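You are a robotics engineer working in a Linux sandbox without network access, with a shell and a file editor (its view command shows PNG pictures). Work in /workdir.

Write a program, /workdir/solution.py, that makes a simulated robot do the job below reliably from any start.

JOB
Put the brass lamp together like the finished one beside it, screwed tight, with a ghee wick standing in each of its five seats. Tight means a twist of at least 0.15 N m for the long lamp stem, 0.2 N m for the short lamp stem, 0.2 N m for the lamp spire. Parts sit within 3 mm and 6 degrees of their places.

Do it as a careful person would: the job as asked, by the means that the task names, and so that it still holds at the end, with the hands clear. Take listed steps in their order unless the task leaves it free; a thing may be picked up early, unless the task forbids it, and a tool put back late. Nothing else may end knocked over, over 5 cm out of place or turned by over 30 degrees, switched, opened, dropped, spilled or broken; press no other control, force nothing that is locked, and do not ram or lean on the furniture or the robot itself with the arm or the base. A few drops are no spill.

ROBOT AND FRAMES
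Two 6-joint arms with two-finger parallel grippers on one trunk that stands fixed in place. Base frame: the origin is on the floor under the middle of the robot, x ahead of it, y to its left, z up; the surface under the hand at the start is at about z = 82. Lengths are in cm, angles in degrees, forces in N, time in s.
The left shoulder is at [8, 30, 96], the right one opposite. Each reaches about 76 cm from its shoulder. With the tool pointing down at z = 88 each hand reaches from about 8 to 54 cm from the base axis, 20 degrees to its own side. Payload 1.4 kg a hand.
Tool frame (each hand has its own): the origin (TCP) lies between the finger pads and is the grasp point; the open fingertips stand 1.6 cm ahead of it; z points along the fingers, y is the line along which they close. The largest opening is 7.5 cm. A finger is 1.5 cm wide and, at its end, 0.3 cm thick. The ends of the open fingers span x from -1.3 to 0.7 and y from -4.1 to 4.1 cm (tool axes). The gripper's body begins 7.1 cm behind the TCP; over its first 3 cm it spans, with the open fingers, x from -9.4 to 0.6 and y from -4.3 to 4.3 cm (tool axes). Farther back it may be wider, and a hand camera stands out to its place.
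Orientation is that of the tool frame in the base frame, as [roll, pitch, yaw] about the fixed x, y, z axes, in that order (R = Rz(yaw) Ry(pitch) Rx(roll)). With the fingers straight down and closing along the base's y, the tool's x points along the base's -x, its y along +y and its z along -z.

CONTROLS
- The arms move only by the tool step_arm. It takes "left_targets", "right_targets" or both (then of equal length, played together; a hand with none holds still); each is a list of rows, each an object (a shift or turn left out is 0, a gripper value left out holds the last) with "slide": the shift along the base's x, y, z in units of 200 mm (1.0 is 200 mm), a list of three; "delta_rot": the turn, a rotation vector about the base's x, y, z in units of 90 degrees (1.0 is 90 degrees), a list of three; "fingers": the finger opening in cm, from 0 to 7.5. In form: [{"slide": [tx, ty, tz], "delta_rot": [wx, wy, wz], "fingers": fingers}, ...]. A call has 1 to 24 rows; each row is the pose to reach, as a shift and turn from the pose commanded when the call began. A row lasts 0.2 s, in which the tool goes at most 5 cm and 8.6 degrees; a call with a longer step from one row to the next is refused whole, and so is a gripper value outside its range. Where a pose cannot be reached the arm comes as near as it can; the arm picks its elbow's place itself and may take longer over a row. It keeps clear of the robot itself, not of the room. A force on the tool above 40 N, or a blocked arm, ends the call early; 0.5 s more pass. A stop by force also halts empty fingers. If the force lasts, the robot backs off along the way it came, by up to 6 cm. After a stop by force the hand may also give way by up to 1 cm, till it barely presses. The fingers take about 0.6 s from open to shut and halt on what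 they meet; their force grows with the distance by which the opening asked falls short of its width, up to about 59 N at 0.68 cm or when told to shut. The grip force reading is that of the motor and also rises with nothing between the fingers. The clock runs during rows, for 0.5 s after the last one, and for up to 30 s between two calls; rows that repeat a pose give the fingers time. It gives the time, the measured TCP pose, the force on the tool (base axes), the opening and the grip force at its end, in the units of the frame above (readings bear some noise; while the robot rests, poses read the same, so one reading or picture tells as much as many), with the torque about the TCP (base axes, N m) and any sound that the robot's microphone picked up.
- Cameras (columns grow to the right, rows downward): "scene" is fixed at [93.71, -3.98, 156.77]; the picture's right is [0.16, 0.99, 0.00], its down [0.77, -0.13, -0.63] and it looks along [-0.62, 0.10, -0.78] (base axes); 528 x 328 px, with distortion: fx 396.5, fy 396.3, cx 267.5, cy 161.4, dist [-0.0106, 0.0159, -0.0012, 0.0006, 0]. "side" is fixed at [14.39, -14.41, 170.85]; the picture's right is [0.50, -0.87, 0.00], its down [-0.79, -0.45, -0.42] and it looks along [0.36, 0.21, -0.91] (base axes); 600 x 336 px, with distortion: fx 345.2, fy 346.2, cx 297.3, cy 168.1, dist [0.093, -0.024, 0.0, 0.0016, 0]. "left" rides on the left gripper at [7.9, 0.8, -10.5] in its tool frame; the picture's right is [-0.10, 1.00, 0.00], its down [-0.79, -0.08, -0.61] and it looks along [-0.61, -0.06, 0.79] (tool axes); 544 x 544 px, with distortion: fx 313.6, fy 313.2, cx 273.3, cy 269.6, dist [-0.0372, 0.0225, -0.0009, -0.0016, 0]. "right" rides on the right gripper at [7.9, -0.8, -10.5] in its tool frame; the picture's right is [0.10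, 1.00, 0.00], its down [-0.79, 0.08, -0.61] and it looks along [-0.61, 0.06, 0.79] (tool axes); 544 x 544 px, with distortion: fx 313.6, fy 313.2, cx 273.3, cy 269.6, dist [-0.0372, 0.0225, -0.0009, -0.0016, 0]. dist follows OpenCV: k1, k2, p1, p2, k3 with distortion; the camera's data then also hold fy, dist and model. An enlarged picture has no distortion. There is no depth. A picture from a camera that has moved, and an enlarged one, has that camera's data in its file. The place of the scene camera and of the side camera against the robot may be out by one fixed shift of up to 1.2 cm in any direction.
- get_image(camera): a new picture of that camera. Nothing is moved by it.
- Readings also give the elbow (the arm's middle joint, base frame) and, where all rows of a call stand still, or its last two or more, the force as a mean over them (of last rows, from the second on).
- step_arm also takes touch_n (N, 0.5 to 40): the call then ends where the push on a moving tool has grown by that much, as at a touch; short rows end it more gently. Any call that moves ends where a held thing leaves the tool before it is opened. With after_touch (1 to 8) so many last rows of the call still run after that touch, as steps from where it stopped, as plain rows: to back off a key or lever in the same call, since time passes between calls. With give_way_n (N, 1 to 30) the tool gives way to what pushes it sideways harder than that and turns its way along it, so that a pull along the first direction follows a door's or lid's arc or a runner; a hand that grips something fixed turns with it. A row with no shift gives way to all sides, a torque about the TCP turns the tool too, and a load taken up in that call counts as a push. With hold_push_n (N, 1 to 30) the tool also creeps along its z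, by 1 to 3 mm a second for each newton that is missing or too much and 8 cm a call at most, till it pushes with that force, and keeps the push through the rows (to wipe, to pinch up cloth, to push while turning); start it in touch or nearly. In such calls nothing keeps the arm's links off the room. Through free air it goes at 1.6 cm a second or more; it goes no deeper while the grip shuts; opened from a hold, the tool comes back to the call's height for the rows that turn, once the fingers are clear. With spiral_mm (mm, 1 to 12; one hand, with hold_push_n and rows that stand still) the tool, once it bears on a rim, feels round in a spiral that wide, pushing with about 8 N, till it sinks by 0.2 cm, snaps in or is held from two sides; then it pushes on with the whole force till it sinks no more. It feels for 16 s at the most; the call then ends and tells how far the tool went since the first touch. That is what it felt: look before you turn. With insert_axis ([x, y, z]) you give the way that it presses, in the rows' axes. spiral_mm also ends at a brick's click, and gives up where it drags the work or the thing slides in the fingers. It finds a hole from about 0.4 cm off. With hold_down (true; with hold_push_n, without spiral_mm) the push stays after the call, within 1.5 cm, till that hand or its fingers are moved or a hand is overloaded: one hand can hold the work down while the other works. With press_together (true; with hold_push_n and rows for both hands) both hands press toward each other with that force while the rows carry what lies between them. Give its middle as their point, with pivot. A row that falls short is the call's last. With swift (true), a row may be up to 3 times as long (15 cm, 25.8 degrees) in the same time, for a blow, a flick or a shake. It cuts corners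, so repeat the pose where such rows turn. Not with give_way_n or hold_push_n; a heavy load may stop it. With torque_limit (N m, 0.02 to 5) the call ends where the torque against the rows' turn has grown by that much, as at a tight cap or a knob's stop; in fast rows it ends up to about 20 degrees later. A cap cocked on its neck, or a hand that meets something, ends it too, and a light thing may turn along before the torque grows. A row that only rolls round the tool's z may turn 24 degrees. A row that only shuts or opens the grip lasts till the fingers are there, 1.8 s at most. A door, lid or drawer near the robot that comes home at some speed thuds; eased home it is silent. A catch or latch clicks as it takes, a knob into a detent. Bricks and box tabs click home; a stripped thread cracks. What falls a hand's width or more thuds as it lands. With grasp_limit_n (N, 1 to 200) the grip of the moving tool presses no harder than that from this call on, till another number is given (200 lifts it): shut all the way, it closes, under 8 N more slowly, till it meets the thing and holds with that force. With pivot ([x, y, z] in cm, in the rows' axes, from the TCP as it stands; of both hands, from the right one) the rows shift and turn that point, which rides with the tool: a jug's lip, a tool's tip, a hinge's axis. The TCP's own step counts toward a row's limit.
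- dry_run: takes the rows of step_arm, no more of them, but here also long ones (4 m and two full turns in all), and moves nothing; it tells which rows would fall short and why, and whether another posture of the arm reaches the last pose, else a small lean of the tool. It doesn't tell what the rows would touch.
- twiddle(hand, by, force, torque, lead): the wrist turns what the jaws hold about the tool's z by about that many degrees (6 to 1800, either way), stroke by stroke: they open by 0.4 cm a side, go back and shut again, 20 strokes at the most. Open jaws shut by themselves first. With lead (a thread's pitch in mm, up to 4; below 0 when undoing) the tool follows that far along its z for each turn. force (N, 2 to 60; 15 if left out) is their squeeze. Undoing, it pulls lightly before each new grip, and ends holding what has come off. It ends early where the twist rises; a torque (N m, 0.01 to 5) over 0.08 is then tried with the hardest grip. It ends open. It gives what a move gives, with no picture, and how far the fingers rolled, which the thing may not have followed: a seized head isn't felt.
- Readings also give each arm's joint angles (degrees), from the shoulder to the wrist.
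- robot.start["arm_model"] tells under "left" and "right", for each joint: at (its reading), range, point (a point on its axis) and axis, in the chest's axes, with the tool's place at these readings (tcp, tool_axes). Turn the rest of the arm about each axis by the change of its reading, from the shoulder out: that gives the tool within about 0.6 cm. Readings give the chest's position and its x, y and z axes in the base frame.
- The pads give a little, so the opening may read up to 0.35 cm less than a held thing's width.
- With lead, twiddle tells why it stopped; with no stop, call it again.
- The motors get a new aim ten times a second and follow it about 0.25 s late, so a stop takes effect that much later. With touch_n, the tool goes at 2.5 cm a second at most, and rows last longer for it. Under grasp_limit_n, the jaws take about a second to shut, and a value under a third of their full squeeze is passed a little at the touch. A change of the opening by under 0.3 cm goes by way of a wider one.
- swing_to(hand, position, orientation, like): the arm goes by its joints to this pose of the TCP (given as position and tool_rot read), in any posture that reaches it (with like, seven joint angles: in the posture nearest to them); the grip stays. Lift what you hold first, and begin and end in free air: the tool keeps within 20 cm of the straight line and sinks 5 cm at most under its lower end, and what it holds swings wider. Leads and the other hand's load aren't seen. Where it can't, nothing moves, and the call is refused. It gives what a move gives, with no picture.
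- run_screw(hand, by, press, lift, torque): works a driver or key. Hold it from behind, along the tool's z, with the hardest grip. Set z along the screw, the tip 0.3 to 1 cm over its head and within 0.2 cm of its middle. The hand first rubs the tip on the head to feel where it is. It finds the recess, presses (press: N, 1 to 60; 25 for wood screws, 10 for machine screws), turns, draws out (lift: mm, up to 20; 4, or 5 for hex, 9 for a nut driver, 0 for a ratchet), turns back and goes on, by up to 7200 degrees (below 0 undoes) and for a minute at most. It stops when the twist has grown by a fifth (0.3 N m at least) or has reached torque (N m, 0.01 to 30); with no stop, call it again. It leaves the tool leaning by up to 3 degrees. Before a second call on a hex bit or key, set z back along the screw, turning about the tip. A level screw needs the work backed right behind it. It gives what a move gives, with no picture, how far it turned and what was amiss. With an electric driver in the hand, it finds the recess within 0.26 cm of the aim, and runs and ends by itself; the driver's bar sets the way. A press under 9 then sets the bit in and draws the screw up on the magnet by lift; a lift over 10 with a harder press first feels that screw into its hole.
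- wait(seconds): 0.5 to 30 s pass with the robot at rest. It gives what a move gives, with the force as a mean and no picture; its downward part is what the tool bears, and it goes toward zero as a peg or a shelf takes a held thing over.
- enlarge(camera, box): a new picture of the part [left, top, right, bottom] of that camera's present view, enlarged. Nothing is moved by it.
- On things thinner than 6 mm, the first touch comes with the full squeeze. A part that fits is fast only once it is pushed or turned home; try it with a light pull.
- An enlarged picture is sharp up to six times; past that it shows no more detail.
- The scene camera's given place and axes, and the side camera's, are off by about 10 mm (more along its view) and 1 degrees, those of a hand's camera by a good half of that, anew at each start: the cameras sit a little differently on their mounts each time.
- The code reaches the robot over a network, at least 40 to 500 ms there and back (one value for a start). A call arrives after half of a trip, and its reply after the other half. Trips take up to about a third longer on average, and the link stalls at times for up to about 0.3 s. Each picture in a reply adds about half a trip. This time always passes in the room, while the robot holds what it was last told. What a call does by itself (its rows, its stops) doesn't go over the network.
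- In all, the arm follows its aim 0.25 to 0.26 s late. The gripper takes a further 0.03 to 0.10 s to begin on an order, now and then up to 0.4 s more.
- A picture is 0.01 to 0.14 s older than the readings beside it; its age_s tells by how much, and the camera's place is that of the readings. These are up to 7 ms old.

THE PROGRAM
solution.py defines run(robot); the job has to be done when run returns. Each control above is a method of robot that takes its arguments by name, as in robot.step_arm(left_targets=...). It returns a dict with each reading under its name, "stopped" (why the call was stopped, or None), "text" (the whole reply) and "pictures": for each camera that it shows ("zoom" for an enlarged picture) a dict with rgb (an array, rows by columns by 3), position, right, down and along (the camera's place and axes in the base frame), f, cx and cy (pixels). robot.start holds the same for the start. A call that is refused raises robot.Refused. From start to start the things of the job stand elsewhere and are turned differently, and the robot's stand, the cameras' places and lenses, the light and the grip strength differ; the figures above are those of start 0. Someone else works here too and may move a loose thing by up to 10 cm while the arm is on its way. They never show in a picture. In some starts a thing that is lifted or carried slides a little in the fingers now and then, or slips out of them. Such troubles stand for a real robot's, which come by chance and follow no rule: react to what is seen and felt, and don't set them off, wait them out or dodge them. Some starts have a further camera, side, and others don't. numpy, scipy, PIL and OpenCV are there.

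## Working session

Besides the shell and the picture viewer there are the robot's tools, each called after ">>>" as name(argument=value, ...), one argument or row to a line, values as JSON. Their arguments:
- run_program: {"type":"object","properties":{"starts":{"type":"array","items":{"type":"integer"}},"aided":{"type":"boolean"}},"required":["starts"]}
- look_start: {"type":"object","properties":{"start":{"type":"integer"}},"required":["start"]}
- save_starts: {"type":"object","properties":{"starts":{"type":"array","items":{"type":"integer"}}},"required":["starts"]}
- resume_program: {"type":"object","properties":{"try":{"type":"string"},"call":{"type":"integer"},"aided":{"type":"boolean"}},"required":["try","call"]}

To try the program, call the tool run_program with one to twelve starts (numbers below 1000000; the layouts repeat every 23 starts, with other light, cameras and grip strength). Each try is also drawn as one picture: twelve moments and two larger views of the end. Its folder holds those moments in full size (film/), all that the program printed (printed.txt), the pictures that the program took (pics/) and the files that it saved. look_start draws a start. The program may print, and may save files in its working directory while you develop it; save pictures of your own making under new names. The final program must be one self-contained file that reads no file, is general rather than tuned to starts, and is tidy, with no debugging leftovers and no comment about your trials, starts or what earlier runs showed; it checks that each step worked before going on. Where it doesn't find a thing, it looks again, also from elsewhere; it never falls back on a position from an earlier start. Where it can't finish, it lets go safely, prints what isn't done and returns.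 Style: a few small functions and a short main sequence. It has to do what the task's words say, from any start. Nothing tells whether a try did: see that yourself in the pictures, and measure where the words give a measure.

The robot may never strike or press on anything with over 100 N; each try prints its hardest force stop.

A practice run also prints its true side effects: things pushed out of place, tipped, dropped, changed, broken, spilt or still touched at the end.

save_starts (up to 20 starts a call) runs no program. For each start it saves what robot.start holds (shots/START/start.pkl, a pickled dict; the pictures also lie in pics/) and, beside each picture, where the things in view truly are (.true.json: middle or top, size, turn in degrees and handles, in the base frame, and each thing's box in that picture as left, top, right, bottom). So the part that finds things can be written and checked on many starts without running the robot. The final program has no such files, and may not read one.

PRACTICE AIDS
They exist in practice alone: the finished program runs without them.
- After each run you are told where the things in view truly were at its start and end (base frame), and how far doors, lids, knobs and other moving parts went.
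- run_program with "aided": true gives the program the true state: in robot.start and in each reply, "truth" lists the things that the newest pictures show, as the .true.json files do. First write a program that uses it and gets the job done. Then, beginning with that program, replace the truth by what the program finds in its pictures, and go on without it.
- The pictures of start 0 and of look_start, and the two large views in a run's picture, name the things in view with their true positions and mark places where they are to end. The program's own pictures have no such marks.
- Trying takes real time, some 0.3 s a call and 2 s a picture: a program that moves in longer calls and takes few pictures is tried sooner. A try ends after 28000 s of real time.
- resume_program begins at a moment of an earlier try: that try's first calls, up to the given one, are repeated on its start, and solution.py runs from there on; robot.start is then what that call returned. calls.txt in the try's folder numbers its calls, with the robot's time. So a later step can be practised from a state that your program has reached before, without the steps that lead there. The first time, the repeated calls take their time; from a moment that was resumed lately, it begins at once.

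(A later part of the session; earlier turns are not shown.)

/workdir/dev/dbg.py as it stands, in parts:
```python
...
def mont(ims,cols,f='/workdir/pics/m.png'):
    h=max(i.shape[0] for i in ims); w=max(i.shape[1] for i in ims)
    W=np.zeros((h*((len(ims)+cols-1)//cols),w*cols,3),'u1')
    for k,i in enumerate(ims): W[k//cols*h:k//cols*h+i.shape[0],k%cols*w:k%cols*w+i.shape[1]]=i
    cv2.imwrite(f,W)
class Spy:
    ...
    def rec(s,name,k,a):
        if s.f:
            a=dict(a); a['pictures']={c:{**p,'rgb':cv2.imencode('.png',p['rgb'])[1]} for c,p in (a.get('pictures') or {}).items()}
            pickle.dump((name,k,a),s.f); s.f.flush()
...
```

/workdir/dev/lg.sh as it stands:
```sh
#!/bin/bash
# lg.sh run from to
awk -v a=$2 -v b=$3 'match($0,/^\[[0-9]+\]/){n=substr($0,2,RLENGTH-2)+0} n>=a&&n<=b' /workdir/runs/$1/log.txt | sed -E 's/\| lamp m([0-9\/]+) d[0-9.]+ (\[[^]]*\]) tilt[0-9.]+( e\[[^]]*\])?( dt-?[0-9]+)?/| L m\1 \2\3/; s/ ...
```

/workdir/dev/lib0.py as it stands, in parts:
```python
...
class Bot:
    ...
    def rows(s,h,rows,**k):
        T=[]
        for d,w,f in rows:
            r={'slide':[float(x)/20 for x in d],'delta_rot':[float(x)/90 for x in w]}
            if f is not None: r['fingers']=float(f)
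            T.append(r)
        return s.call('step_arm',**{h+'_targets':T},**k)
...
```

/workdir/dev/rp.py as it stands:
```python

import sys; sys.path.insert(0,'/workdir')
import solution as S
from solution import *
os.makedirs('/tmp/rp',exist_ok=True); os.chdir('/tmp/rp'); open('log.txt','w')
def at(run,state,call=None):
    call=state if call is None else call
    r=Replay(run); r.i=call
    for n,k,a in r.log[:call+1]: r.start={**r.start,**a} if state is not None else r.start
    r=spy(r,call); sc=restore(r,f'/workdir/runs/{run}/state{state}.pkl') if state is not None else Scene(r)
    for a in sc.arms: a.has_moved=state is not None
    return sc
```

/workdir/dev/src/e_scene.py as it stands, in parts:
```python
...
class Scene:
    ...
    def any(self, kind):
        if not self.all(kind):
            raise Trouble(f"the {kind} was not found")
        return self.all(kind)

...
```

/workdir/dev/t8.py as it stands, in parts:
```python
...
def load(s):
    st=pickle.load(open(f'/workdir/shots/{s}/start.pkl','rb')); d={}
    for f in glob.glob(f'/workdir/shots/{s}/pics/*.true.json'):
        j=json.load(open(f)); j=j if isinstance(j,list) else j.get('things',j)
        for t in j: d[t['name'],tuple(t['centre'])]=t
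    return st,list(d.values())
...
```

>>> run_program(
  starts=[73,55,52,63,91,81,82,85],
  aided=true,
)

```text
start 73: the program ran to its end; ended at 1012 s after 558 calls; force stops 0; side effects: none; picture: runs/020_start73/film.png
truly, at the start (base frame, cm): lamp foot middle [47.4, 19.1, 84.2], turned -10.0 degrees; lamp collar middle [47.5, -14.0, 83.6], turned -90.0 degrees; oil dish middle [50.9, -2.2, 84.2], turned -70.0 degrees; ghee wick middle [29.1, 4.3, 82.8], turned -24.0 degrees; ghee wick middle [35.0, -1.0, 84.5], turned -90.0 degrees; ghee wick middle [31.2, -3.1, 83.6], turned -155.0 degrees; ghee wick middle [30.9, -11.8, 83.9], turned 70.0 degrees; ghee wick middle [33.6, -17.9, 84.5], turned 175.0 degrees; long lamp stem middle [56.5, -14.8, 87.7], turned -90.0 degrees; short lamp stem middle [36.6, 10.6, 86.3], turned -96.0 degrees; lamp spire middle [41.0, 2.0, 86.4], turned -90.0 degrees; finished brass lamp middle [51.0, 45.3, 95.1], turned -93.0 degrees; onion middle [48.0, -53.0, 85.9], turned -90.0 degrees; lamp board middle [46.5, -6.0, 82.4], turned -90.0 degrees; ginger root middle [41.0, -59.0, 83.4], turned -10.0 degrees; garlic bulb middle [51.0, -60.0, 84.6], turned -50.0 degrees
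truly, at the end (base frame, cm): lamp foot middle [48.2, 18.7, 84.2], turned 125.0 degrees; lamp collar middle [48.2, 18.6, 93.0], turned 180.0 degrees; oil dish middle [47.7, 18.2, 99.8], turned -38.0 degrees; ghee wick middle [29.1, 4.3, 82.8], turned -24.0 degrees; ghee wick middle [35.0, -1.0, 84.5], turned -90.0 degrees; ghee wick middle [31.2, -3.1, 83.6], turned -155.0 degrees; ghee wick middle [30.9, -11.8, 83.9], turned 70.0 degrees; ghee wick middle [33.6, -17.9, 84.5], turned 175.0 degrees; long lamp stem middle [48.2, 18.7, 90.1], turned 100.0 degrees; short lamp stem middle [48.2, 18.7, 98.0], turned 112.0 degrees; lamp spire middle [41.0, 2.0, 86.4], turned -90.0 degrees; finished brass lamp middle [51.0, 45.3, 95.1], turned -93.0 degrees; lamp board middle [46.5, -6.0, 82.4], turned -90.0 degrees; onion middle [48.0, -53.0, 85.9], turned -90.0 degrees; ginger root middle [41.0, -59.0, 83.4], turned -10.0 degrees
truly, parts that move: right burner knob turns from 0 (shut) to 180 (open) degrees: 0 at the start, 0 to 0 on the way, 0 at the end; left store cupboard door turns from 0 (shut) to 108 (open) degrees: 0 at the start, 0 to 0 on the way, 0 at the end; lighter button slides from 0 (shut) to 14 (open) mm: -0 at the start, -0 to -0 on the way, -0 at the end; left burner knob turns from 0 (shut) to 180 (open) degrees: 0 at the start, 0 to 0 on the way, 0 at the end
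461 Trouble: the dish does not sit in its place
496 Trouble: the lamp was not found
529 Trouble: the lamp was not found
558 Trouble: the lamp was not found

start 55: the program ran to its end; ended at 1860 s after 1112 calls; force stops 0; side effects: none; picture: runs/020_start55/film.png
truly, at the start (base frame, cm): lamp foot middle [54.7, 23.3, 84.2], turned 128.0 degrees; lamp collar middle [52.5, -9.0, 83.6], turned -90.0 degrees; oil dish middle [55.9, 2.8, 84.2], turned -70.0 degrees; ghee wick middle [40.9, 19.4, 83.6], turned -98.0 degrees; ghee wick middle [34.9, 6.0, 83.1], turned 91.0 degrees; ghee wick middle [34.7, -0.8, 83.6], turned -51.0 degrees; ghee wick middle [41.0, -9.1, 84.5], turned -62.0 degrees; ghee wick middle [42.4, -16.9, 82.8], turned -26.0 degrees; long lamp stem middle [61.5, -9.8, 87.7], turned -90.0 degrees; short lamp stem middle [40.1, 28.0, 86.3], turned -175.0 degrees; lamp spire middle [42.5, 7.9, 86.4], turned -96.0 degrees; finished brass lamp middle [49.5, 43.2, 95.1], turned -115.0 degrees; onion middle [53.0, -48.0, 85.9], turned -90.0 degrees; ginger root middle [46.0, -54.0, 83.4], turned -10.0 degrees; garlic bulb middle [56.0, -55.0, 84.6], turned -50.0 degrees; lamp board middle [51.5, -1.0, 82.4], turned -90.0 degrees
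truly, at the end (base frame, cm): lamp foot middle [55.5, 22.5, 84.2], turned -40.0 degrees; lamp collar middle [55.5, 22.5, 93.0], turned -104.0 degrees; oil dish middle [55.6, 21.8, 99.8], turned 9.0 degrees; ghee wick middle [60.2, 21.7, 100.8], turned -168.0 degrees; ghee wick middle [51.4, 20.4, 100.8], turned -80.0 degrees; ghee wick middle [57.7, 26.7, 100.8], turned -27.0 degrees; ghee wick middle [52.2, 25.7, 100.8], turned -58.0 degrees; ghee wick middle [56.3, 18.0, 100.8], turned -148.0 degrees; long lamp stem middle [55.5, 22.5, 90.1], turned 162.0 degrees; short lamp stem middle [55.5, 22.5, 98.0], turned 138.0 degrees; lamp spire middle [55.5, 22.5, 104.6], turned -49.0 degrees; finished brass lamp middle [49.5, 43.2, 95.1], turned -115.0 degrees; onion middle [53.0, -48.0, 85.9], turned -90.0 degrees; ginger root middle [46.0, -54.0, 83.4], turned -10.0 degrees; lamp board middle [51.5, -1.0, 82.4], turned -90.0 degrees
truly, parts that move: right burner knob turns from 0 (shut) to 180 (open) degrees: 0 at the start, 0 to 0 on the way, 0 at the end; left store cupboard door turns from 0 (shut) to 108 (open) degrees: 0 at the start, 0 to 0 on the way, 0 at the end; lighter button slides from 0 (shut) to 14 (open) mm: -0 at the start, -0 to -0 on the way, -0 at the end; left burner knob turns from 0 (shut) to 180 (open) degrees: 0 at the start, 0 to 0 on the way, 0 at the end; right store cupboard door turns from 0 (shut) to 108 (open) degrees: 0 at the start, 0 to 0 on the way, 0 at the end
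[376] STOPPED stopped in row 12 (left hand): the arm was blocked; the commanded pose is now the measured one
376 Trouble: the left arm was stopped: stopped in row 12 (left hand): the arm was blocked; the commanded pose is now the measured one
[446] STOPPED stopped in row 13 (left hand): the arm was blocked; the commanded pose is now the measured one
446 Trouble: the left arm was stopped: stopped in row 13 (left hand): the arm was blocked; the commanded pose is now the measured one
[775] STOPPED stopped in row 13 (left hand): the arm was blocked; the commanded pose is now the measured one
775 Trouble: the left arm was stopped: stopped in row 13 (left hand): the arm was blocked; the commanded pose is now the measured one
The lamp is put together and its wicks are set.

start 52: the program ran to its end; ended at 1777 s after 827 calls; force stops 0; side effects: none; picture: runs/020_start52/film.png
truly, at the start (base frame, cm): lamp foot middle [52.6, 18.3, 84.2], turned -179.0 degrees; lamp collar middle [57.5, -14.0, 83.6], turned -90.0 degrees; oil dish middle [60.9, -2.2, 84.2], turned -70.0 degrees; ghee wick middle [42.6, 23.6, 83.6], turned 114.0 degrees; ghee wick middle [41.8, 18.3, 83.6], turned 166.0 degrees; ghee wick middle [45.0, -6.0, 84.5], turned -90.0 degrees; ghee wick middle [40.6, -9.7, 83.6], turned 34.0 degrees; ghee wick middle [45.0, -16.0, 84.5], turned -90.0 degrees; long lamp stem middle [66.5, -14.8, 87.7], turned -90.0 degrees; short lamp stem middle [38.4, -3.1, 86.3], turned 6.0 degrees; lamp spire middle [46.0, 12.7, 83.6], turned 6.0 degrees; finished brass lamp middle [58.5, 43.4, 95.1], turned -94.0 degrees; onion middle [58.0, -53.0, 85.9], turned -90.0 degrees; lamp board middle [56.5, -6.0, 82.4], turned -90.0 degrees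; ginger root middle [51.0, -59.0, 83.4], turned -10.0 degrees; garlic bulb middle [61.0, -60.0, 84.6], turned -50.0 degrees
truly, at the end (base frame, cm): lamp foot middle [53.1, 18.5, 84.2], turned 48.0 degrees; lamp collar middle [53.1, 18.5, 93.0], turned 156.0 degrees; oil dish middle [53.2, 17.9, 99.8], turned 5.0 degrees; ghee wick middle [42.6, 23.6, 83.6], turned 114.0 degrees; ghee wick middle [41.8, 18.3, 83.6], turned 166.0 degrees; ghee wick middle [45.0, -6.0, 84.5], turned -90.0 degrees; ghee wick middle [40.6, -9.7, 83.6], turned 34.0 degrees; ghee wick middle [53.4, 13.9, 100.8], turned 78.0 degrees; long lamp stem middle [53.1, 18.5, 90.1], turned 177.0 degrees; short lamp stem middle [53.1, 18.5, 98.0], turned -71.0 degrees; lamp spire middle [53.1, 18.5, 104.6], turned -89.0 degrees; finished brass lamp middle [58.5, 43.4, 95.1], turned -94.0 degrees; lamp board middle [56.5, -6.0, 82.4], turned -90.0 degrees; right burner knob middle [81.6, 5.9, 87.3], turned to 0.0 degrees (shut 0.0, open 180.0); lighter button middle [86.7, 21.8, 91.6], slid to -0.0 (shut 0.0, open 1.4); left burner knob middle [81.6, 37.0, 87.3], turned to 0.0 degrees (shut 0.0, open 180.0)
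truly, parts that move: right burner knob turns from 0 (shut) to 180 (open) degrees: 0 at the start, 0 to 0 on the way, 0 at the end; left burner knob turns from 0 (shut) to 180 (open) degrees: 0 at the start, 0 to 0 on the way, 0 at the end; lighter button slides from 0 (shut) to 14 (open) mm: -0 at the start, -0 to -0 on the way, -0 at the end; left store cupboard door turns from 0 (shut) to 108 (open) degrees: 0 at the start, 0 to 0 on the way, 0 at the end; right store cupboard door turns from 0 (shut) to 108 (open) degrees: 0 at the start, 0 to 0 on the way, 0 at the end
709 Trouble: the spire is not where it was expected
751 Trouble: the wick can't be brought to the lamp
790 Trouble: the wick can't be brought to the lamp
827 Trouble: the wick can't be brought to the lamp

start 63: the program ran to its end; ended at 1621 s after 785 calls; force stops 0; side effects: none; picture: runs/020_start63/film.png
truly, at the start (base frame, cm): lamp foot middle [51.0, 21.4, 84.2], turned -34.0 degrees; lamp collar middle [52.5, -19.0, 83.6], turned -90.0 degrees; oil dish middle [59.6, -4.4, 84.2], turned -155.0 degrees; ghee wick middle [37.8, -3.3, 84.5], turned -17.0 degrees; ghee wick middle [35.3, -6.9, 83.1], turned -77.0 degrees; ghee wick middle [40.0, -11.0, 84.5], turned -90.0 degrees; ghee wick middle [40.0, -16.0, 84.5], turned -90.0 degrees; ghee wick middle [38.4, -29.0, 83.6], turned -15.0 degrees; long lamp stem middle [46.1, -23.0, 87.7], turned 82.0 degrees; short lamp stem middle [34.9, -16.5, 86.3], turned -39.0 degrees; lamp spire middle [45.7, 5.4, 85.5], turned 149.0 degrees; finished brass lamp middle [51.2, 41.2, 95.1], turned -70.0 degrees; lamp board middle [51.5, -11.0, 82.4], turned -90.0 degrees; onion middle [53.0, -58.0, 85.9], turned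 -90.0 degrees; ginger root middle [46.0, -64.0, 83.4], turned -10.0 degrees; left burner knob middle [76.6, 32.0, 87.3], turned to 0.0 degrees (shut 0.0, open 180.0)
truly, at the end (base frame, cm): lamp foot middle [53.2, 22.1, 84.2], turned 45.0 degrees; lamp collar middle [53.2, 22.2, 93.0], turned 68.0 degrees; oil dish middle [53.4, 22.7, 99.8], turned 156.0 degrees; ghee wick middle [37.8, -3.3, 84.5], turned -17.0 degrees; ghee wick middle [35.3, -6.9, 83.1], turned -77.0 degrees; ghee wick middle [55.1, 26.3, 100.8], turned -55.0 degrees; ghee wick middle [40.0, -16.0, 84.5], turned -90.0 degrees; ghee wick middle [38.4, -29.0, 83.6], turned -15.0 degrees; long lamp stem middle [53.2, 22.1, 90.1], turned -128.0 degrees; short lamp stem middle [53.2, 22.1, 98.0], turned 92.0 degrees; lamp spire middle [53.2, 22.1, 104.6], turned 56.0 degrees; finished brass lamp middle [51.2, 41.2, 95.1], turned -70.0 degrees; lamp board middle [51.5, -11.0, 82.4], turned -90.0 degrees; left burner knob middle [76.6, 32.0, 87.3], turned to 0.0 degrees (shut 0.0, open 180.0); lighter button middle [81.7, 16.8, 91.6], slid to -0.0 (shut 0.0, open 1.4); right burner knob middle [76.6, 0.9, 87.3], turned to 0.0 degrees (shut 0.0, open 180.0)
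truly, parts that move: left burner knob turns from 0 (shut) to 180 (open) degrees: 0 at the start, 0 to 0 on the way, 0 at the end; right burner knob turns from 0 (shut) to 180 (open) degrees: 0 at the start, 0 to 0 on the way, 0 at the end; right store cupboard door turns from 0 (shut) to 108 (open) degrees: 0 at the start, 0 to 0 on the way, 0 at the end; lighter button slides from 0 (shut) to 14 (open) mm: -0 at the start, -0 to -0 on the way, -0 at the end; left store cupboard door turns from 0 (shut) to 108 (open) degrees: 0 at the start, 0 to 0 on the way, 0 at the end
631 Trouble: the spire is not where it was expected
681 Trouble: the fingers did not close on the wick
743 Trouble: the fingers did not close on the wick
785 Trouble: the wick can't be brought to the lamp

start 91: the program ran to its end; ended at 1443 s after 771 calls; force stops 0; side effects: nl wick3 on the floor; picture: runs/020_start91/film.png
truly, at the start (base frame, cm): lamp foot middle [50.7, 15.3, 84.2], turned -46.0 degrees; lamp collar middle [47.5, -19.0, 83.6], turned -90.0 degrees; oil dish middle [53.9, -3.2, 84.2], turned -174.0 degrees; ghee wick middle [35.0, -1.0, 84.5], turned -90.0 degrees; ghee wick middle [33.9, -4.8, 84.5], turned -49.0 degrees; ghee wick middle [29.6, -11.1, 82.8], turned -111.0 degrees; ghee wick middle [41.8, -17.7, 84.5], turned -63.0 degrees; ghee wick middle [50.5, -35.4, 83.6], turned -85.0 degrees; long lamp stem middle [55.8, -17.3, 87.7], turned 75.0 degrees; short lamp stem middle [28.9, 13.7, 86.3], turned -142.0 degrees; lamp spire middle [36.7, 12.4, 85.5], turned -111.0 degrees; finished brass lamp middle [45.6, 36.6, 95.1], turned -97.0 degrees; lamp board middle [46.5, -11.0, 82.4], turned -90.0 degrees; onion middle [48.0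, -58.0, 85.9], turned -90.0 degrees; milk pan middle [70.0, -39.0, 86.9], turned -110.0 degrees; left burner knob middle [71.6, 32.0, 87.3], turned to 0.0 degrees (shut 0.0, open 180.0)
truly, at the end (base frame, cm): lamp foot middle [62.9, 2.5, 87.8], turned -105.0 degrees; lamp collar middle [54.3, 4.2, 88.4], turned -103.0 degrees; oil dish middle [47.6, 5.3, 88.5], turned -98.0 degrees; ghee wick middle [34.3, -12.5, 84.0], turned 46.0 degrees; ghee wick middle [33.9, -4.8, 84.5], turned -49.0 degrees; ghee wick middle [29.2, -10.7, 82.8], turned -135.0 degrees; ghee wick middle [16.5, -32.5, 1.1], turned 65.0 degrees; ghee wick middle [50.5, -35.4, 83.6], turned -85.0 degrees; long lamp stem middle [57.2, 3.7, 88.2], turned 74.0 degrees; short lamp stem middle [49.4, 5.3, 88.8], turned 177.0 degrees; lamp spire middle [43.0, 6.7, 89.4], turned -86.0 degrees; finished brass lamp middle [45.6, 36.6, 95.1], turned -97.0 degrees; lamp board middle [46.5, -11.0, 82.4], turned -90.0 degrees; onion middle [48.0, -58.0, 85.9], turned -90.0 degrees; ginger root middle [41.0, -64.0, 83.4], turned -10.0 degrees
truly, parts that move: left burner knob turns from 0 (shut) to 180 (open) degrees: 0 at the start, 0 to 0 on the way, 0 at the end; right burner knob turns from 0 (shut) to 180 (open) degrees: 0 at the start, 0 to 0 on the way, 0 at the end; left store cupboard door turns from 0 (shut) to 108 (open) degrees: 0 at the start, 0 to 0 on the way, 0 at the end; lighter button slides from 0 (shut) to 14 (open) mm: -0 at the start, -0 to -0 on the way, -0 at the end; right pot cupboard door turns from 0 (shut) to 108 (open) degrees: 0 at the start, 0 to 0 on the way, 0 at the end
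[586] STOPPED stopped in row 17 (left hand): the held thing left the tool; the commanded pose is now the measured one
587 Trouble: the left arm was stopped: stopped in row 17 (left hand): the held thing left the tool; the commanded pose is now the measured one
[654] STOPPED stopped in row 8 (left hand): the held thing left the tool; the commanded pose is now the measured one
655 Trouble: the left arm was stopped: stopped in row 8 (left hand): the held thing left the tool; the commanded pose is now the measured one
[730] STOPPED stopped in row 8 (left hand): the held thing left the tool; the commanded pose is now the measured one
[730] TEXT ['heard: thud']
730 Trouble: the left arm was stopped: stopped in row 8 (left hand): the held thing left the tool; the commanded pose is now the measured one
[731] TEXT ['heard: thud']
771 Trouble: the lamp was not found

start 81: the program ran to its end; ended at 1771 s after 877 calls; force stops 0; side effects: none; picture: runs/020_start81/film.png
truly, at the start (base frame, cm): lamp foot middle [46.8, 23.8, 84.2], turned 4.0 degrees; lamp collar middle [53.3, -8.1, 83.6], turned -93.0 degrees; oil dish middle [57.1, 3.5, 84.2], turned -73.0 degrees; ghee wick middle [35.0, 13.9, 83.6], turned -126.0 degrees; ghee wick middle [40.1, 7.7, 84.5], turned -57.0 degrees; ghee wick middle [34.8, 3.6, 83.6], turned -42.0 degrees; ghee wick middle [35.4, -8.2, 82.8], turned -154.0 degrees; ghee wick middle [38.5, -16.4, 83.6], turned 18.0 degrees; long lamp stem middle [44.3, -23.0, 83.6], turned -163.0 degrees; short lamp stem middle [37.0, 21.8, 86.3], turned 16.0 degrees; lamp spire middle [58.0, 20.7, 85.5], turned -96.0 degrees; finished brass lamp middle [56.2, 43.3, 95.1], turned -56.0 degrees; onion middle [53.0, -48.0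, 85.9], turned -90.0 degrees; ginger root middle [46.0, -54.0, 83.4], turned -10.0 degrees; lamp board middle [52.6, -0.1, 82.4], turned -93.0 degrees; milk pan middle [75.0, -29.0, 86.9], turned -110.0 degrees
truly, at the end (base frame, cm): lamp foot middle [48.7, 25.5, 84.2], turned -43.0 degrees; lamp collar middle [48.7, 25.5, 93.0], turned -106.0 degrees; oil dish middle [49.5, 25.5, 99.8], turned 90.0 degrees; ghee wick middle [45.1, 28.2, 100.8], turned -128.0 degrees; ghee wick middle [45.2, 22.9, 100.8], turned 12.0 degrees; ghee wick middle [50.3, 30.0, 100.8], turned -7.0 degrees; ghee wick middle [50.2, 21.1, 100.8], turned -113.0 degrees; ghee wick middle [53.3, 25.6, 100.8], turned -51.0 degrees; long lamp stem middle [48.7, 25.5, 90.1], turned 36.0 degrees; short lamp stem middle [48.7, 25.5, 98.0], turned -9.0 degrees; lamp spire middle [48.7, 25.5, 104.6], turned 51.0 degrees; finished brass lamp middle [56.2, 43.3, 95.1], turned -56.0 degrees; onion middle [53.0, -48.0, 85.9], turned -90.0 degrees; ginger root middle [46.0, -54.0, 83.4], turned -10.0 degrees; lamp board middle [52.6, -0.1, 82.4], turned -93.0 degrees
truly, parts that move: right burner knob turns from 0 (shut) to 180 (open) degrees: 0 at the start, 0 to 0 on the way, 0 at the end; lighter button slides from 0 (shut) to 14 (open) mm: -0 at the start, -0 to -0 on the way, -0 at the end; left burner knob turns from 0 (shut) to 180 (open) degrees: 0 at the start, 0 to 0 on the way, 0 at the end; left store cupboard door turns from 0 (shut) to 108 (open) degrees: 0 at the start, 0 to 0 on the way, 0 at the end; right store cupboard door turns from 0 (shut) to 108 (open) degrees: 0 at the start, 0 to 0 on the way, 0 at the end
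[92] STOPPED stopped in row 1 (right hand): the held thing left the tool; the commanded pose is now the measured one
93 Trouble: the right arm was stopped: stopped in row 1 (right hand): the held thing left the tool; the commanded pose is now the measured one
The lamp is put together and its wicks are set.

start 82: the program ran to its end; ended at 1550 s after 882 calls; force stops 0; side effects: none; picture: runs/020_start82/film.png
truly, at the start (base frame, cm): lamp foot middle [46.2, 28.0, 84.2], turned -179.0 degrees; lamp collar middle [47.5, -9.0, 83.6], turned -90.0 degrees; oil dish middle [50.9, 2.8, 84.2], turned -70.0 degrees; ghee wick middle [30.5, 16.4, 83.6], turned 30.0 degrees; ghee wick middle [33.1, 7.6, 84.5], turned -33.0 degrees; ghee wick middle [29.3, -0.4, 83.6], turned -5.0 degrees; ghee wick middle [33.3, -7.3, 84.5], turned -105.0 degrees; ghee wick middle [36.8, -16.4, 82.8], turned 169.0 degrees; long lamp stem middle [56.5, -9.8, 87.7], turned -90.0 degrees; short lamp stem middle [36.1, 19.7, 86.3], turned 177.0 degrees; lamp spire middle [36.4, 13.9, 85.5], turned -98.0 degrees; onion middle [48.0, -48.0, 85.9], turned -90.0 degrees; finished brass lamp middle [51.7, 50.1, 95.1], turned -62.0 degrees; ginger root middle [41.0, -54.0, 83.4], turned -10.0 degrees; garlic bulb middle [51.0, -55.0, 84.6], turned -50.0 degrees; lamp board middle [46.5, -1.0, 82.4], turned -90.0 degrees
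truly, at the end (base frame, cm): lamp foot middle [47.0, 29.0, 84.2], turned 52.0 degrees; lamp collar middle [47.1, 29.0, 93.0], turned -77.0 degrees; oil dish middle [47.6, 29.3, 99.8], turned 103.0 degrees; ghee wick middle [51.5, 30.1, 100.8], turned -55.0 degrees; ghee wick middle [42.8, 30.9, 100.8], turned -15.0 degrees; ghee wick middle [47.5, 33.7, 100.8], turned 9.0 degrees; ghee wick middle [44.1, 25.6, 100.8], turned -27.0 degrees; ghee wick middle [49.5, 25.1, 100.8], turned 35.0 degrees; long lamp stem middle [47.0, 29.0, 90.1], turned 158.0 degrees; short lamp stem middle [47.0, 29.0, 98.0], turned -154.0 degrees; lamp spire middle [47.0, 29.0, 104.6], turned -25.0 degrees; onion middle [48.0, -48.0, 85.9], turned -90.0 degrees; finished brass lamp middle [51.7, 50.1, 95.1], turned -62.0 degrees; ginger root middle [41.0, -54.0, 83.4], turned -10.0 degrees; lamp board middle [46.5, -1.0, 82.4], turned -90.0 degrees; garlic bulb middle [51.0, -55.0, 84.6], turned -50.0 degrees
truly, parts that move: right burner knob turns from 0 (shut) to 180 (open) degrees: 0 at the start, 0 to 0 on the way, 0 at the end; left burner knob turns from 0 (shut) to 180 (open) degrees: 0 at the start, 0 to 0 on the way, 0 at the end; lighter button slides from 0 (shut) to 14 (open) mm: -0 at the start, -0 to -0 on the way, -0 at the end; left store cupboard door turns from 0 (shut) to 108 (open) degrees: 0 at the start, 0 to 0 on the way, 0 at the end; right store cupboard door turns from 0 (shut) to 108 (open) degrees: 0 at the start, 0 to 0 on the way, 0 at the end
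636 Trouble: the spire is not where it was expected
The lamp is put together and its wicks are set.

start 85: the program ran to its end; ended at 1743 s after 972 calls; force stops 0; side effects: none; picture: runs/020_start85/film.png
truly, at the start (base frame, cm): lamp foot middle [52.5, 26.8, 84.2], turned 102.0 degrees; lamp collar middle [51.3, -6.7, 83.6], turned -91.0 degrees; oil dish middle [56.4, 8.0, 84.2], turned -2.0 degrees; ghee wick middle [37.5, 7.5, 84.5], turned -18.0 degrees; ghee wick middle [35.2, 0.8, 83.6], turned -180.0 degrees; ghee wick middle [39.0, 1.6, 84.5], turned -91.0 degrees; ghee wick middle [40.3, -2.5, 84.5], turned -31.0 degrees; ghee wick middle [50.6, -12.8, 83.9], turned -16.0 degrees; long lamp stem middle [62.4, -4.1, 87.7], turned -173.0 degrees; short lamp stem middle [41.6, 30.2, 86.3], turned -175.0 degrees; lamp spire middle [36.4, 17.9, 85.5], turned 8.0 degrees; finished brass lamp middle [53.3, 47.2, 95.1], turned -62.0 degrees; onion middle [53.0, -48.0, 85.9], turned -90.0 degrees; garlic bulb middle [56.0, -55.0, 84.6], turned -50.0 degrees; lamp board middle [50.5, 1.3, 82.4], turned -91.0 degrees; milk pan middle [75.0, -29.0, 86.9], turned -110.0 degrees
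truly, at the end (base frame, cm): lamp foot middle [53.3, 26.6, 84.2], turned 167.0 degrees; lamp collar middle [53.4, 26.6, 93.0], turned 68.0 degrees; oil dish middle [53.6, 27.2, 99.8], turned 160.0 degrees; ghee wick middle [58.0, 26.2, 100.8], turned -143.0 degrees; ghee wick middle [49.6, 24.0, 100.8], turned -106.0 degrees; ghee wick middle [50.0, 29.4, 100.8], turned -103.0 degrees; ghee wick middle [55.1, 30.8, 100.8], turned 6.0 degrees; ghee wick middle [54.8, 22.1, 100.8], turned 14.0 degrees; long lamp stem middle [53.3, 26.6, 90.1], turned -80.0 degrees; short lamp stem middle [53.3, 26.6, 98.0], turned -94.0 degrees; lamp spire middle [53.3, 26.6, 104.6], turned 143.0 degrees; finished brass lamp middle [53.3, 47.2, 95.1], turned -62.0 degrees; lamp board middle [50.5, 1.3, 82.4], turned -91.0 degrees
truly, parts that move: right burner knob turns from 0 (shut) to 180 (open) degrees: 0 at the start, 0 to 0 on the way, 0 at the end; lighter button slides from 0 (shut) to 14 (open) mm: -0 at the start, -0 to -0 on the way, -0 at the end; left burner knob turns from 0 (shut) to 180 (open) degrees: 0 at the start, 0 to 0 on the way, 0 at the end; left store cupboard door turns from 0 (shut) to 108 (open) degrees: 0 at the start, 0 to 0 on the way, 0 at the end; right store cupboard door turns from 0 (shut) to 108 (open) degrees: 0 at the start, 0 to 0 on the way, 0 at the end
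[881] STOPPED stopped in row 3 (right hand): the held thing left the tool; the commanded pose is now the measured one
881 Trouble: the right arm was stopped: stopped in row 3 (right hand): the held thing left the tool; the commanded pose is now the measured one
The lamp is put together and its wicks are set.
```

```bash
cd /workdir/dev; awk 'NR%12==1' /tmp/load.txt | tr '\n' ';'; echo; ./lg.sh 020_start91 572 731 210 | grep -v "^ finis\|free_hand\|STATE"
```

```text
bash: line 122: setsid: command not found;
[572] l| L m77/70/67 [50.33 14.94 82. ] e[-0.77 -1.16 0. ] | spire m77/76/71 d0.09 [ 50.36 14.94 101.23] tilt0.2 e[-0.74 -1.15 0.13] dt0
[572] set_wick 
[572] carry_out wick left take[ 1.6 -52.39 36. 36. ] leave[ 0.65 -10.94 36. 36. ] to [51.71 19.34 99.22] tilt0
[574] l| wick m85 d0.15 [ 42.01 -18.85 82.93] tilt0.0 e[ 0.21 -1.15 0.04] dt0
[576] l| wick m86 d0.04 [ 41.99 -18.86 82.97] tilt0.0 e[ 0.19 -1.16 0.08] dt0
[578] l| wick m92 d0.05 [ 41.95 -18.85 83. ] tilt0.0 e[ 0.15 -1.15 0.11] dt0
[584] -> grip w0.44 f9.5 at[ 0.04 -0.05 0.91]
[585] -> pick_up w0.44 F[ 6.3 -7.7 -0.4] short[-0.21 -1.84 1.06 -0.64 0.04 -0.04] sag[-0. -0. -0. -0. -0. -0.] [ 42.27 -18.96 85.64] e[ 0.36 -1.05 0.15] dt1
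[585] fit_on [ 4.62 0. 17.22] 0.30
[587] TROUBLE the left arm was stopped: stopped in row 17 (left hand): the held thing left the tool; the commanded pose is now the measured one ['attempt', 'assemble', 'set_wick', 'bring', 'carry_out', 'fit_on'
[593] survey 
[632] l| L m77/73/68 [50.49 15.46 82. ] e[-0.61 -0.64 0. ]
[632] -> survey 11 views lost [] done 5 
 wick m80 [ 51.02 -36.25 82. ] tilt0 e[ 0.52 -0.85 0.01] dt0 
 wick m95 [ 30.94 -12.27 83.6 ] tilt118 e[-0.09 -1.26 0.05] dt1 
 wick m77 [34.69 -2.1 82.9 ] tilt0 e[-0.31 -1.1 0.01] dt0 
 lamp m72 [50.49 15.43 82. ] tilt0 e[-0.61 -0.67 0. ] dt0 
 wick m75 [33.69 -5.93 82.9 ] tilt0 e[-0.21 -1.13 0.01] dt0 
 wick m32 [ 46.86 19.08 100.87] tilt117 e[-2.33 -1.79 -0.16] dt27
[632] set_wick 
[632] carry_out wick left take[ 0.71 -23.58 32. 148.68] leave[ 0.66 -139.38 4. 120.68] to [33.2 13.7 83.53] tilt117
[634] l| wick m64 d0.94 [ 45.96 18.9 100.64] tilt134.2 e[-3.61 -2.09 -0.79] dt44
[636] l| wick m57 d0.41 [ 45.73 18.92 100.3 ] tilt134.3 e[-4.04 -2.27 -1.12] dt44
[638] l| wick m51 d2.83 [ 48.21 18.07 101.38] tilt132.4 e[-1.57 -3.08 0.09] dt42
[652] -> grip w2.62 f5.2 at[ 0.57 -1.42 0.68]
[653] -> pick_up w2.57 F[-11.7 1.2 0.1] short[ 0.14 0.46 -0.97 -5.15 1.13 0.67] sag[-0. -0. -0. -0. -0. 0.] [ 49.31 19.24 101.66] e[-4.21 -0.59 0.34] dt34
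[653] put_down 
[655] TROUBLE the left arm was stopped: stopped in row 8 (left hand): the held thing left the tool; the commanded pose is now the measured one ['attempt', 'assemble', 'set_wick', 'bring', 'carry_out', 'put_down
[661] survey 
[698] l| L m73/67/70 [52.91 16.18 82. ] e[-0.69 -0.52 0. ]
[698] -> survey 11 views lost ['wick'] done 5 
 wick m77 [ 51.03 -36.23 82. ] tilt0 e[ 0.53 -0.83 0.01] dt0 
 wick m94 [ 30.88 -12.28 83.64] tilt118 e[-0.14 -1.27 0.09] dt1 
 lamp m70 [52.93 16.15 82. ] tilt0 e[-0.67 -0.55 0. ] dt0 
 wick m68 [34.62 -2.12 82.9 ] tilt0 e[-0.38 -1.12 0.01] dt0 
 wick m68 [33.64 -5.94 82.9 ] tilt0 e[-0.26 -1.14 0.01] dt0
[698] set_wick 
[698] carry_out wick left take[ 1.49 -73.01 44. 44. ] leave[ 0.7 -44.85 44. 44. ] to [52.67 20.76 99.22] tilt0
[700] l| wick m86 d0.29 [34.73 -2.39 82.96] tilt0.0 e[-0.27 -1.39 0.07] dt0
[702] l| wick m87 d0.07 [34.71 -2.35 83.01] tilt0.0 e[-0.29 -1.35 0.12] dt0
[704] l| wick m86 d0.04 [34.73 -2.37 83.04] tilt0.0 e[-0.27 -1.37 0.15] dt0
[708] -> grip w0.38 f8.3 at[ 0.09 -0.05 0.83]
[709] -> pick_up w0.38 F[-0.8 1.1 -3. ] short[-0.33 -1.03 -0.89 0.48 0.43 0.11] sag[-0. -0. -0. -0. -0. 0.] [34.8 -2.35 84.94] e[-0.21 -1.35 0.05] dt-1
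[709] fit_on [-3.74 -2.72 17.22] 0.30
[713] l| wick m75/78/92 d0.63 [ 51.61 20.73 101.75] tilt11.9 e[-0.76 -0.52 0.02] dt-2 | L m67/64/70 [52.93 16.18 82. ] e[-0.67 -0.52 0. ] hold[0. 0.13 0.68]
[728] l| wick m43/54/60 d1.83 [ 51.87 21.45 101.73] tilt22.2 e[-1.73 -0.07 0.62] dt-57 | L m56/64/69 [52.94 16.19 82. ] e[-0.66 -0.51 0. ] hold[ 0.22 -0.63 -1.47]
[729] put_down 
[730] TROUBLE the left arm was stopped: stopped in row 8 (left hand): the held thing left the tool; the commanded pose is now the measured one ['attempt', 'assemble', 'set_wick', 'bring', 'carry_out', 'put_down
```

View /workdir/runs/020_start91/film.png

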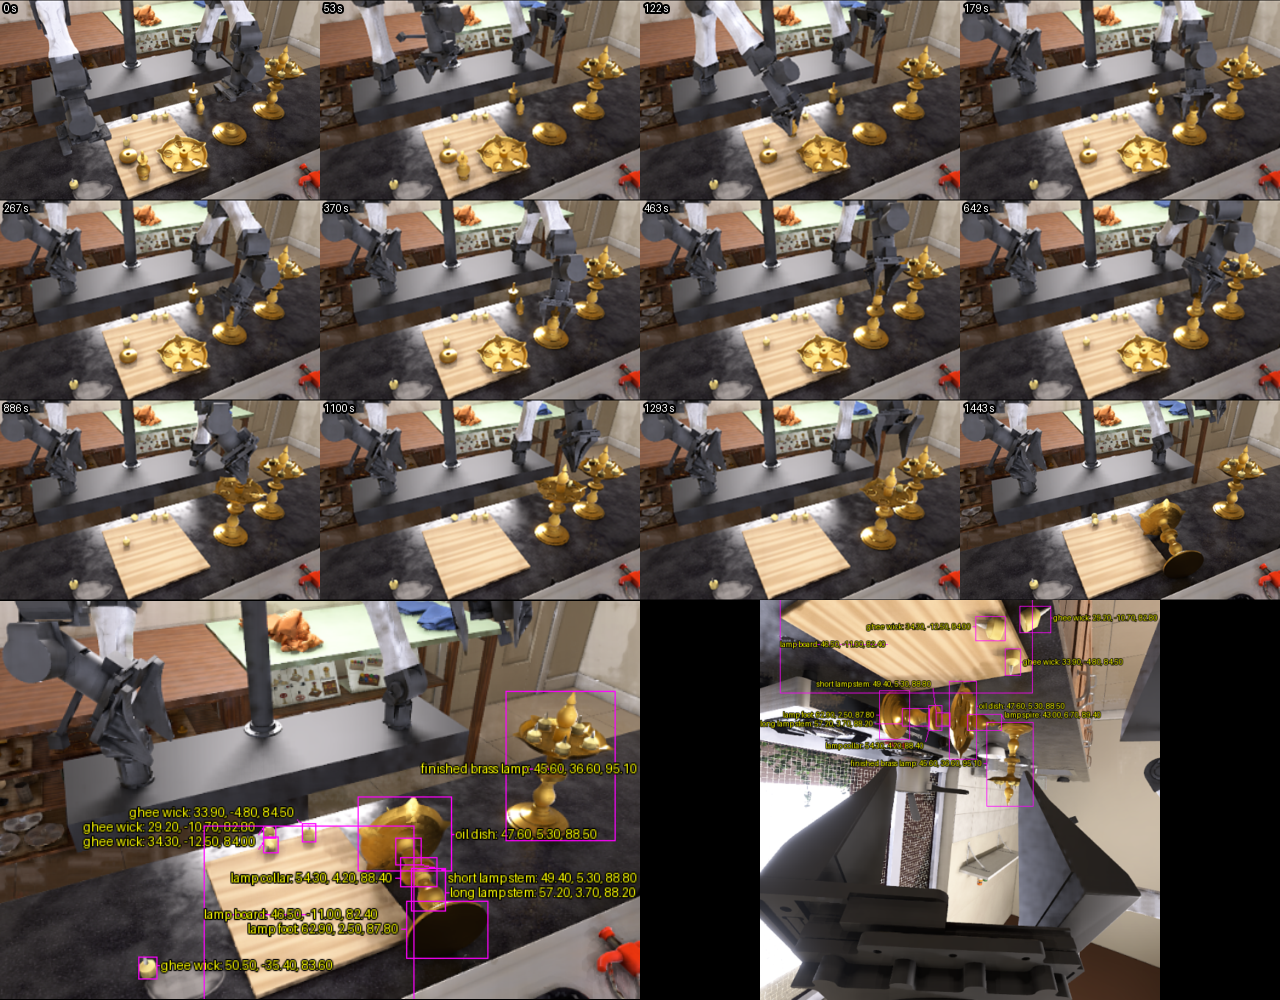

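```bash
cd /workdir/dev; cat > tc.py <<'E'
# tc.py run a b kind [minz]: calls with truth
import sys,pickle
run,a,b=sys.argv[1],int(sys.argv[2]),int(sys.argv[3]); kinds=sys.argv[4].split(','); zmin=float(sys.argv[5]) if len(sys.argv)>5 else 0
f=open(f'/workdir/runs/{run}/rec.pkl','rb')
for i in range(b+1):
    try: n,k,r=pickle.load(f)
    except EOFError: break
    if i<a or n!='step_arm': continue
    h='left' if 'left_targets' in k else 'right'; rows=k[h+'_targets']
    print(i,h[0],len(rows),rows[0].get('fingers',''),'to',[round(20*x,1) for x in rows[-1]['slide']],r[h+'_position'],'w',r[h+'_width'],r[h+'_grasp_force'],'F',r[h+'_contact_force'],'M',r[h+'_moment'][2],*[f"{t['centre']}t{t['tilt']}" for t in r.get('truth') or [] if any(x in t['name'] for x in kinds) and t['centre'][2]>zmin],'STOP' if r['stopped'] else '')
E
python3 tc.py 020_start91 584 593 wick 85; python3 tc.py 020_start91 650 660 wick,dish 85;  python3 tc.py 020_start91 709 731 wick,dish 85; cat > /tmp/m.py <<'E'
import sys; sys.path.insert(0,'/workdir/dev')
from rp import *
d='/workdir/runs/020_start91/'
ims=[]
for n in (632,698):
    x=cv2.imread(d+f'look{n:04d}.jpg'); ims+= [x[:544,:544], x[:544,876+166:876+166+544],x[544:,:544]]
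mont(ims,3)
E
python3 /tmp/m.py
```

```text
584 l 4 0.22 to [0.0, 0.0, 0.0] [41.12, -18.35, 87.84] w 0.44 9.5 F [0.7, -1.5, -2.1] M -0.01 
585 l 3  to [0.2, -0.2, 3.0] [41.38, -18.43, 90.49] w 0.44 9.5 F [6.3, -7.7, -0.4] M 0.03 [41.9, -17.9, 87.1]t0 
586 l 17  to [11.1, 37.9, 13.9] [50.35, 19.77, 106.67] w 0.27 0.0 F [5.2, -0.6, 3.1] M 0.01 [50.5, 20.3, 100.3]t90 STOP
587 l 1 0.22 to [0.0, 0.0, 0.0] [50.34, 19.74, 106.67] w 0.27 0.1 F [4.0, -0.5, 0.6] M 0.0 [50.5, 20.3, 100.3]t90 
588 l 1 0.22 to [0.0, 0.0, 0.0] [50.34, 19.74, 106.67] w 0.27 0.0 F [2.8, -0.9, 1.2] M -0.01 [50.5, 20.3, 100.3]t90 
589 l 1  to [-0.0, -0.0, 0.0] [50.33, 19.74, 106.67] w 0.27 0.1 F [2.9, 0.0, 0.8] M 0.01 [50.5, 20.3, 100.3]t90 
590 l 1 1.67 to [0.0, 0.0, 0.0] [50.33, 19.72, 106.67] w 1.65 0.0 F [5.1, 0.0, 2.5] M -0.01 [50.5, 20.3, 100.3]t90 
591 l 10  to [-3.8, 0.9, 9.9] [46.85, 20.53, 117.36] w 1.65 0.1 F [-6.0, 1.2, -8.7] M 0.04 [50.5, 20.3, 100.3]t90 
592 l 9 7.5 to [-19.1, 5.5, -11.8] [47.02, 20.46, 117.55] w 7.45 0.0 F [0.8, 0.0, -0.4] M -0.02 [50.5, 20.3, 100.3]t90 
593 l 8  to [19.6, -5.7, 12.8] [48.11, 20.27, 118.54] w 7.45 0.0 F [-5.5, 1.1, -7.5] M -0.05 [50.5, 20.3, 100.3]t90 
650 l 1  to [0.0, -0.0, -0.0] [49.08, 18.61, 102.07] w 3.52 0.1 F [-5.7, 1.7, 5.4] M 0.06 [52.4, 16.7, 99.8]t0 [52.7, 20.2, 100.4]t85 
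651 l 1  to [0.0, -0.0, -0.0] [49.19, 18.63, 102.04] w 3.56 0.6 F [-0.5, 0.7, 2.8] M 0.05 [52.4, 16.7, 99.8]t0 [53.0, 19.9, 100.3]t91 
652 l 4 0.0 to [0.0, 0.0, 0.0] [50.66, 18.66, 102.12] w 2.62 5.2 F [-5.8, 0.7, 3.0] M 0.06 [52.4, 16.7, 99.8]t0 [54.3, 19.2, 100.4]t100 
653 l 3  to [1.6, 0.5, 2.5] [50.7, 18.98, 102.26] w 2.57 3.7 F [-11.7, 1.2, 0.1] M -0.06 [52.4, 16.8, 99.8]t0 [54.2, 18.9, 100.2]t100 
654 l 15  to [-19.3, -5.8, -17.0] [45.1, 15.51, 102.88] w 0.0 0.0 F [-5.5, 0.8, -3.7] M -0.01 [46.7, 12.5, 100.7]t22 [48.6, 13.8, 102.1]t76 STOP
655 l 1 0.22 to [0.0, 0.0, 0.0] [45.27, 15.69, 103.07] w 0.2 0.0 F [0.0, -0.7, 0.3] M 0.03 [54.2, 16.9, 99.8]t0 [52.9, 20.5, 100.3]t90 
656 l 1 0.22 to [0.0, 0.0, 0.0] [45.27, 15.69, 103.06] w 0.2 0.0 F [0.1, -0.3, -0.3] M 0.02 [54.2, 16.9, 99.8]t0 [52.9, 20.5, 100.3]t90 
657 l 1  to [0.2, 0.2, 0.2] [45.17, 15.82, 102.99] w 0.2 0.0 F [-3.2, 0.3, -1.6] M 0.03 [54.2, 16.9, 99.8]t0 [52.9, 20.5, 100.3]t90 
658 l 1 1.5999999999999999 to [0.0, 0.0, 0.0] [45.15, 15.83, 102.99] w 1.6 0.0 F [-2.2, 0.3, -1.7] M 0.04 [54.2, 16.9, 99.8]t0 [52.9, 20.5, 100.3]t90 
659 l 11  to [-2.6, 2.4, 10.8] [42.39, 18.2, 113.71] w 1.6 0.0 F [-5.7, 0.6, -6.8] M 0.07 [54.2, 16.9, 99.8]t0 [52.9, 20.5, 100.3]t90 
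660 l 8 7.5 to [-15.2, 7.8, -9.5] [27.2, 26.09, 104.07] w 7.5 0.0 F [3.1, 0.4, 3.2] M 0.04 [54.2, 16.9, 99.8]t0 [52.9, 20.5, 100.3]t90 
709 l 3  to [0.1, -0.1, 2.5] [34.47, -1.43, 89.49] w 0.38 8.9 F [-0.8, 1.1, -3.0] M -0.04 [54.2, 16.9, 99.8]t0 [35.0, -1.0, 86.5]t1 [52.9, 20.5, 100.3]t90 
710 l 12  to [18.7, 23.6, 14.7] [52.63, 21.51, 105.95] w 0.38 8.2 F [0.2, -0.2, 1.4] M -0.08 [54.2, 16.9, 99.8]t0 [52.7, 21.1, 103.2]t14 [53.0, 21.2, 100.6]t78 
714 l 4  to [-0.6, -0.1, -1.1] [52.89, 20.73, 105.65] w 0.38 8.2 F [-2.1, -2.7, 1.1] M 0.04 [54.2, 17.0, 99.8]t0 [53.2, 20.4, 103.1]t41 [53.1, 21.3, 100.7]t73 
715 l 1  to [-0.0, 0.6, -1.6] [52.97, 20.76, 105.54] w 0.38 7.8 F [-0.6, -2.2, 5.3] M -0.05 [54.2, 17.0, 99.8]t0 [53.3, 20.4, 103.1]t42 [53.1, 21.3, 100.7]t72 
716 l 1  to [-0.1, 0.3, -0.4] [52.97, 20.79, 105.54] w 0.38 8.1 F [1.1, -1.7, 6.2] M 0.01 [54.2, 17.0, 99.8]t0 [53.3, 20.4, 103.1]t42 [53.1, 21.3, 100.7]t71 
717 l 1  to [-0.1, 0.3, -0.4] [53.03, 20.82, 105.48] w 0.38 7.8 F [0.8, -2.2, 6.4] M -0.06 [54.2, 17.0, 99.8]t0 [53.3, 20.4, 103.1]t45 [53.2, 21.3, 100.8]t69 
718 l 1  to [-0.1, 0.2, -0.3] [52.95, 21.37, 104.74] w 0.41 7.2 F [0.6, -1.5, 6.9] M -0.03 [54.2, 17.0, 99.8]t0 [53.0, 21.2, 102.6]t79 [52.6, 22.2, 100.5]t93 
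719 l 1  to [0.0, -0.1, 0.1] [52.96, 21.36, 104.74] w 0.41 7.4 F [0.5, -2.3, 6.6] M -0.04 [54.2, 17.0, 99.8]t0 [53.0, 21.2, 102.6]t79 [52.7, 22.2, 100.5]t93 
720 l 1  to [-0.0, 0.2, -0.1] [52.96, 21.42, 104.72] w 0.41 7.5 F [0.2, -2.4, 5.5] M -0.02 [54.2, 17.0, 99.8]t0 [53.0, 21.3, 102.6]t79 [52.7, 22.3, 100.5]t93 
721 l 1  to [-0.1, -0.1, -0.1] [52.96, 21.45, 104.7] w 0.41 7.2 F [-3.6, -1.8, 3.9] M -0.08 [54.2, 17.0, 99.8]t0 [53.0, 21.3, 102.6]t79 [52.7, 22.3, 100.5]t93 
722 l 1  to [0.0, 0.1, -0.0] [52.97, 21.47, 104.69] w 0.41 7.5 F [-3.2, -1.4, 3.8] M -0.03 [54.2, 17.0, 99.8]t0 [53.0, 21.3, 102.6]t79 [52.7, 22.3, 100.5]t93 
723 l 1  to [-0.1, 0.0, -0.1] [52.95, 21.49, 104.66] w 0.41 6.7 F [-7.9, -2.2, 2.8] M -0.04 [54.2, 17.0, 99.8]t0 [53.0, 21.4, 102.6]t79 [52.7, 22.3, 100.5]t94 
724 l 1  to [-0.0, 0.0, -0.1] [52.98, 21.53, 104.7] w 0.41 7.3 F [-4.2, -1.1, 3.0] M -0.02 [54.2, 17.0, 99.8]t0 [53.0, 21.4, 102.6]t79 [52.8, 22.3, 100.5]t93 
725 l 1  to [-0.2, 0.0, -0.3] [52.99, 21.56, 104.68] w 0.41 6.8 F [-0.1, -1.9, 7.0] M -0.03 [54.2, 17.0, 99.8]t0 [53.0, 21.4, 102.6]t79 [52.8, 22.3, 100.5]t93 
729 l 1 0.22 to [0.0, 0.0, 0.0] [52.97, 21.6, 104.61] w 0.41 6.9 F [-0.9, -2.8, 7.1] M -0.03 [54.2, 17.0, 99.8]t0 [53.0, 21.4, 102.5]t80 [52.9, 22.4, 100.5]t94 
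730 l 9  to [-17.7, -23.8, -12.3] [45.7, 4.12, 97.7] w 0.23 0.1 F [-11.1, 2.3, -11.2] M -0.02 [46.3, 3.2, 89.2]t84 STOP
731 l 1 0.22 to [0.0, 0.0, 0.0] [46.17, 5.64, 97.13] w 0.23 0.0 F [-8.3, 2.2, -8.8] M -0.1 [47.0, 4.7, 88.6]t85 
```

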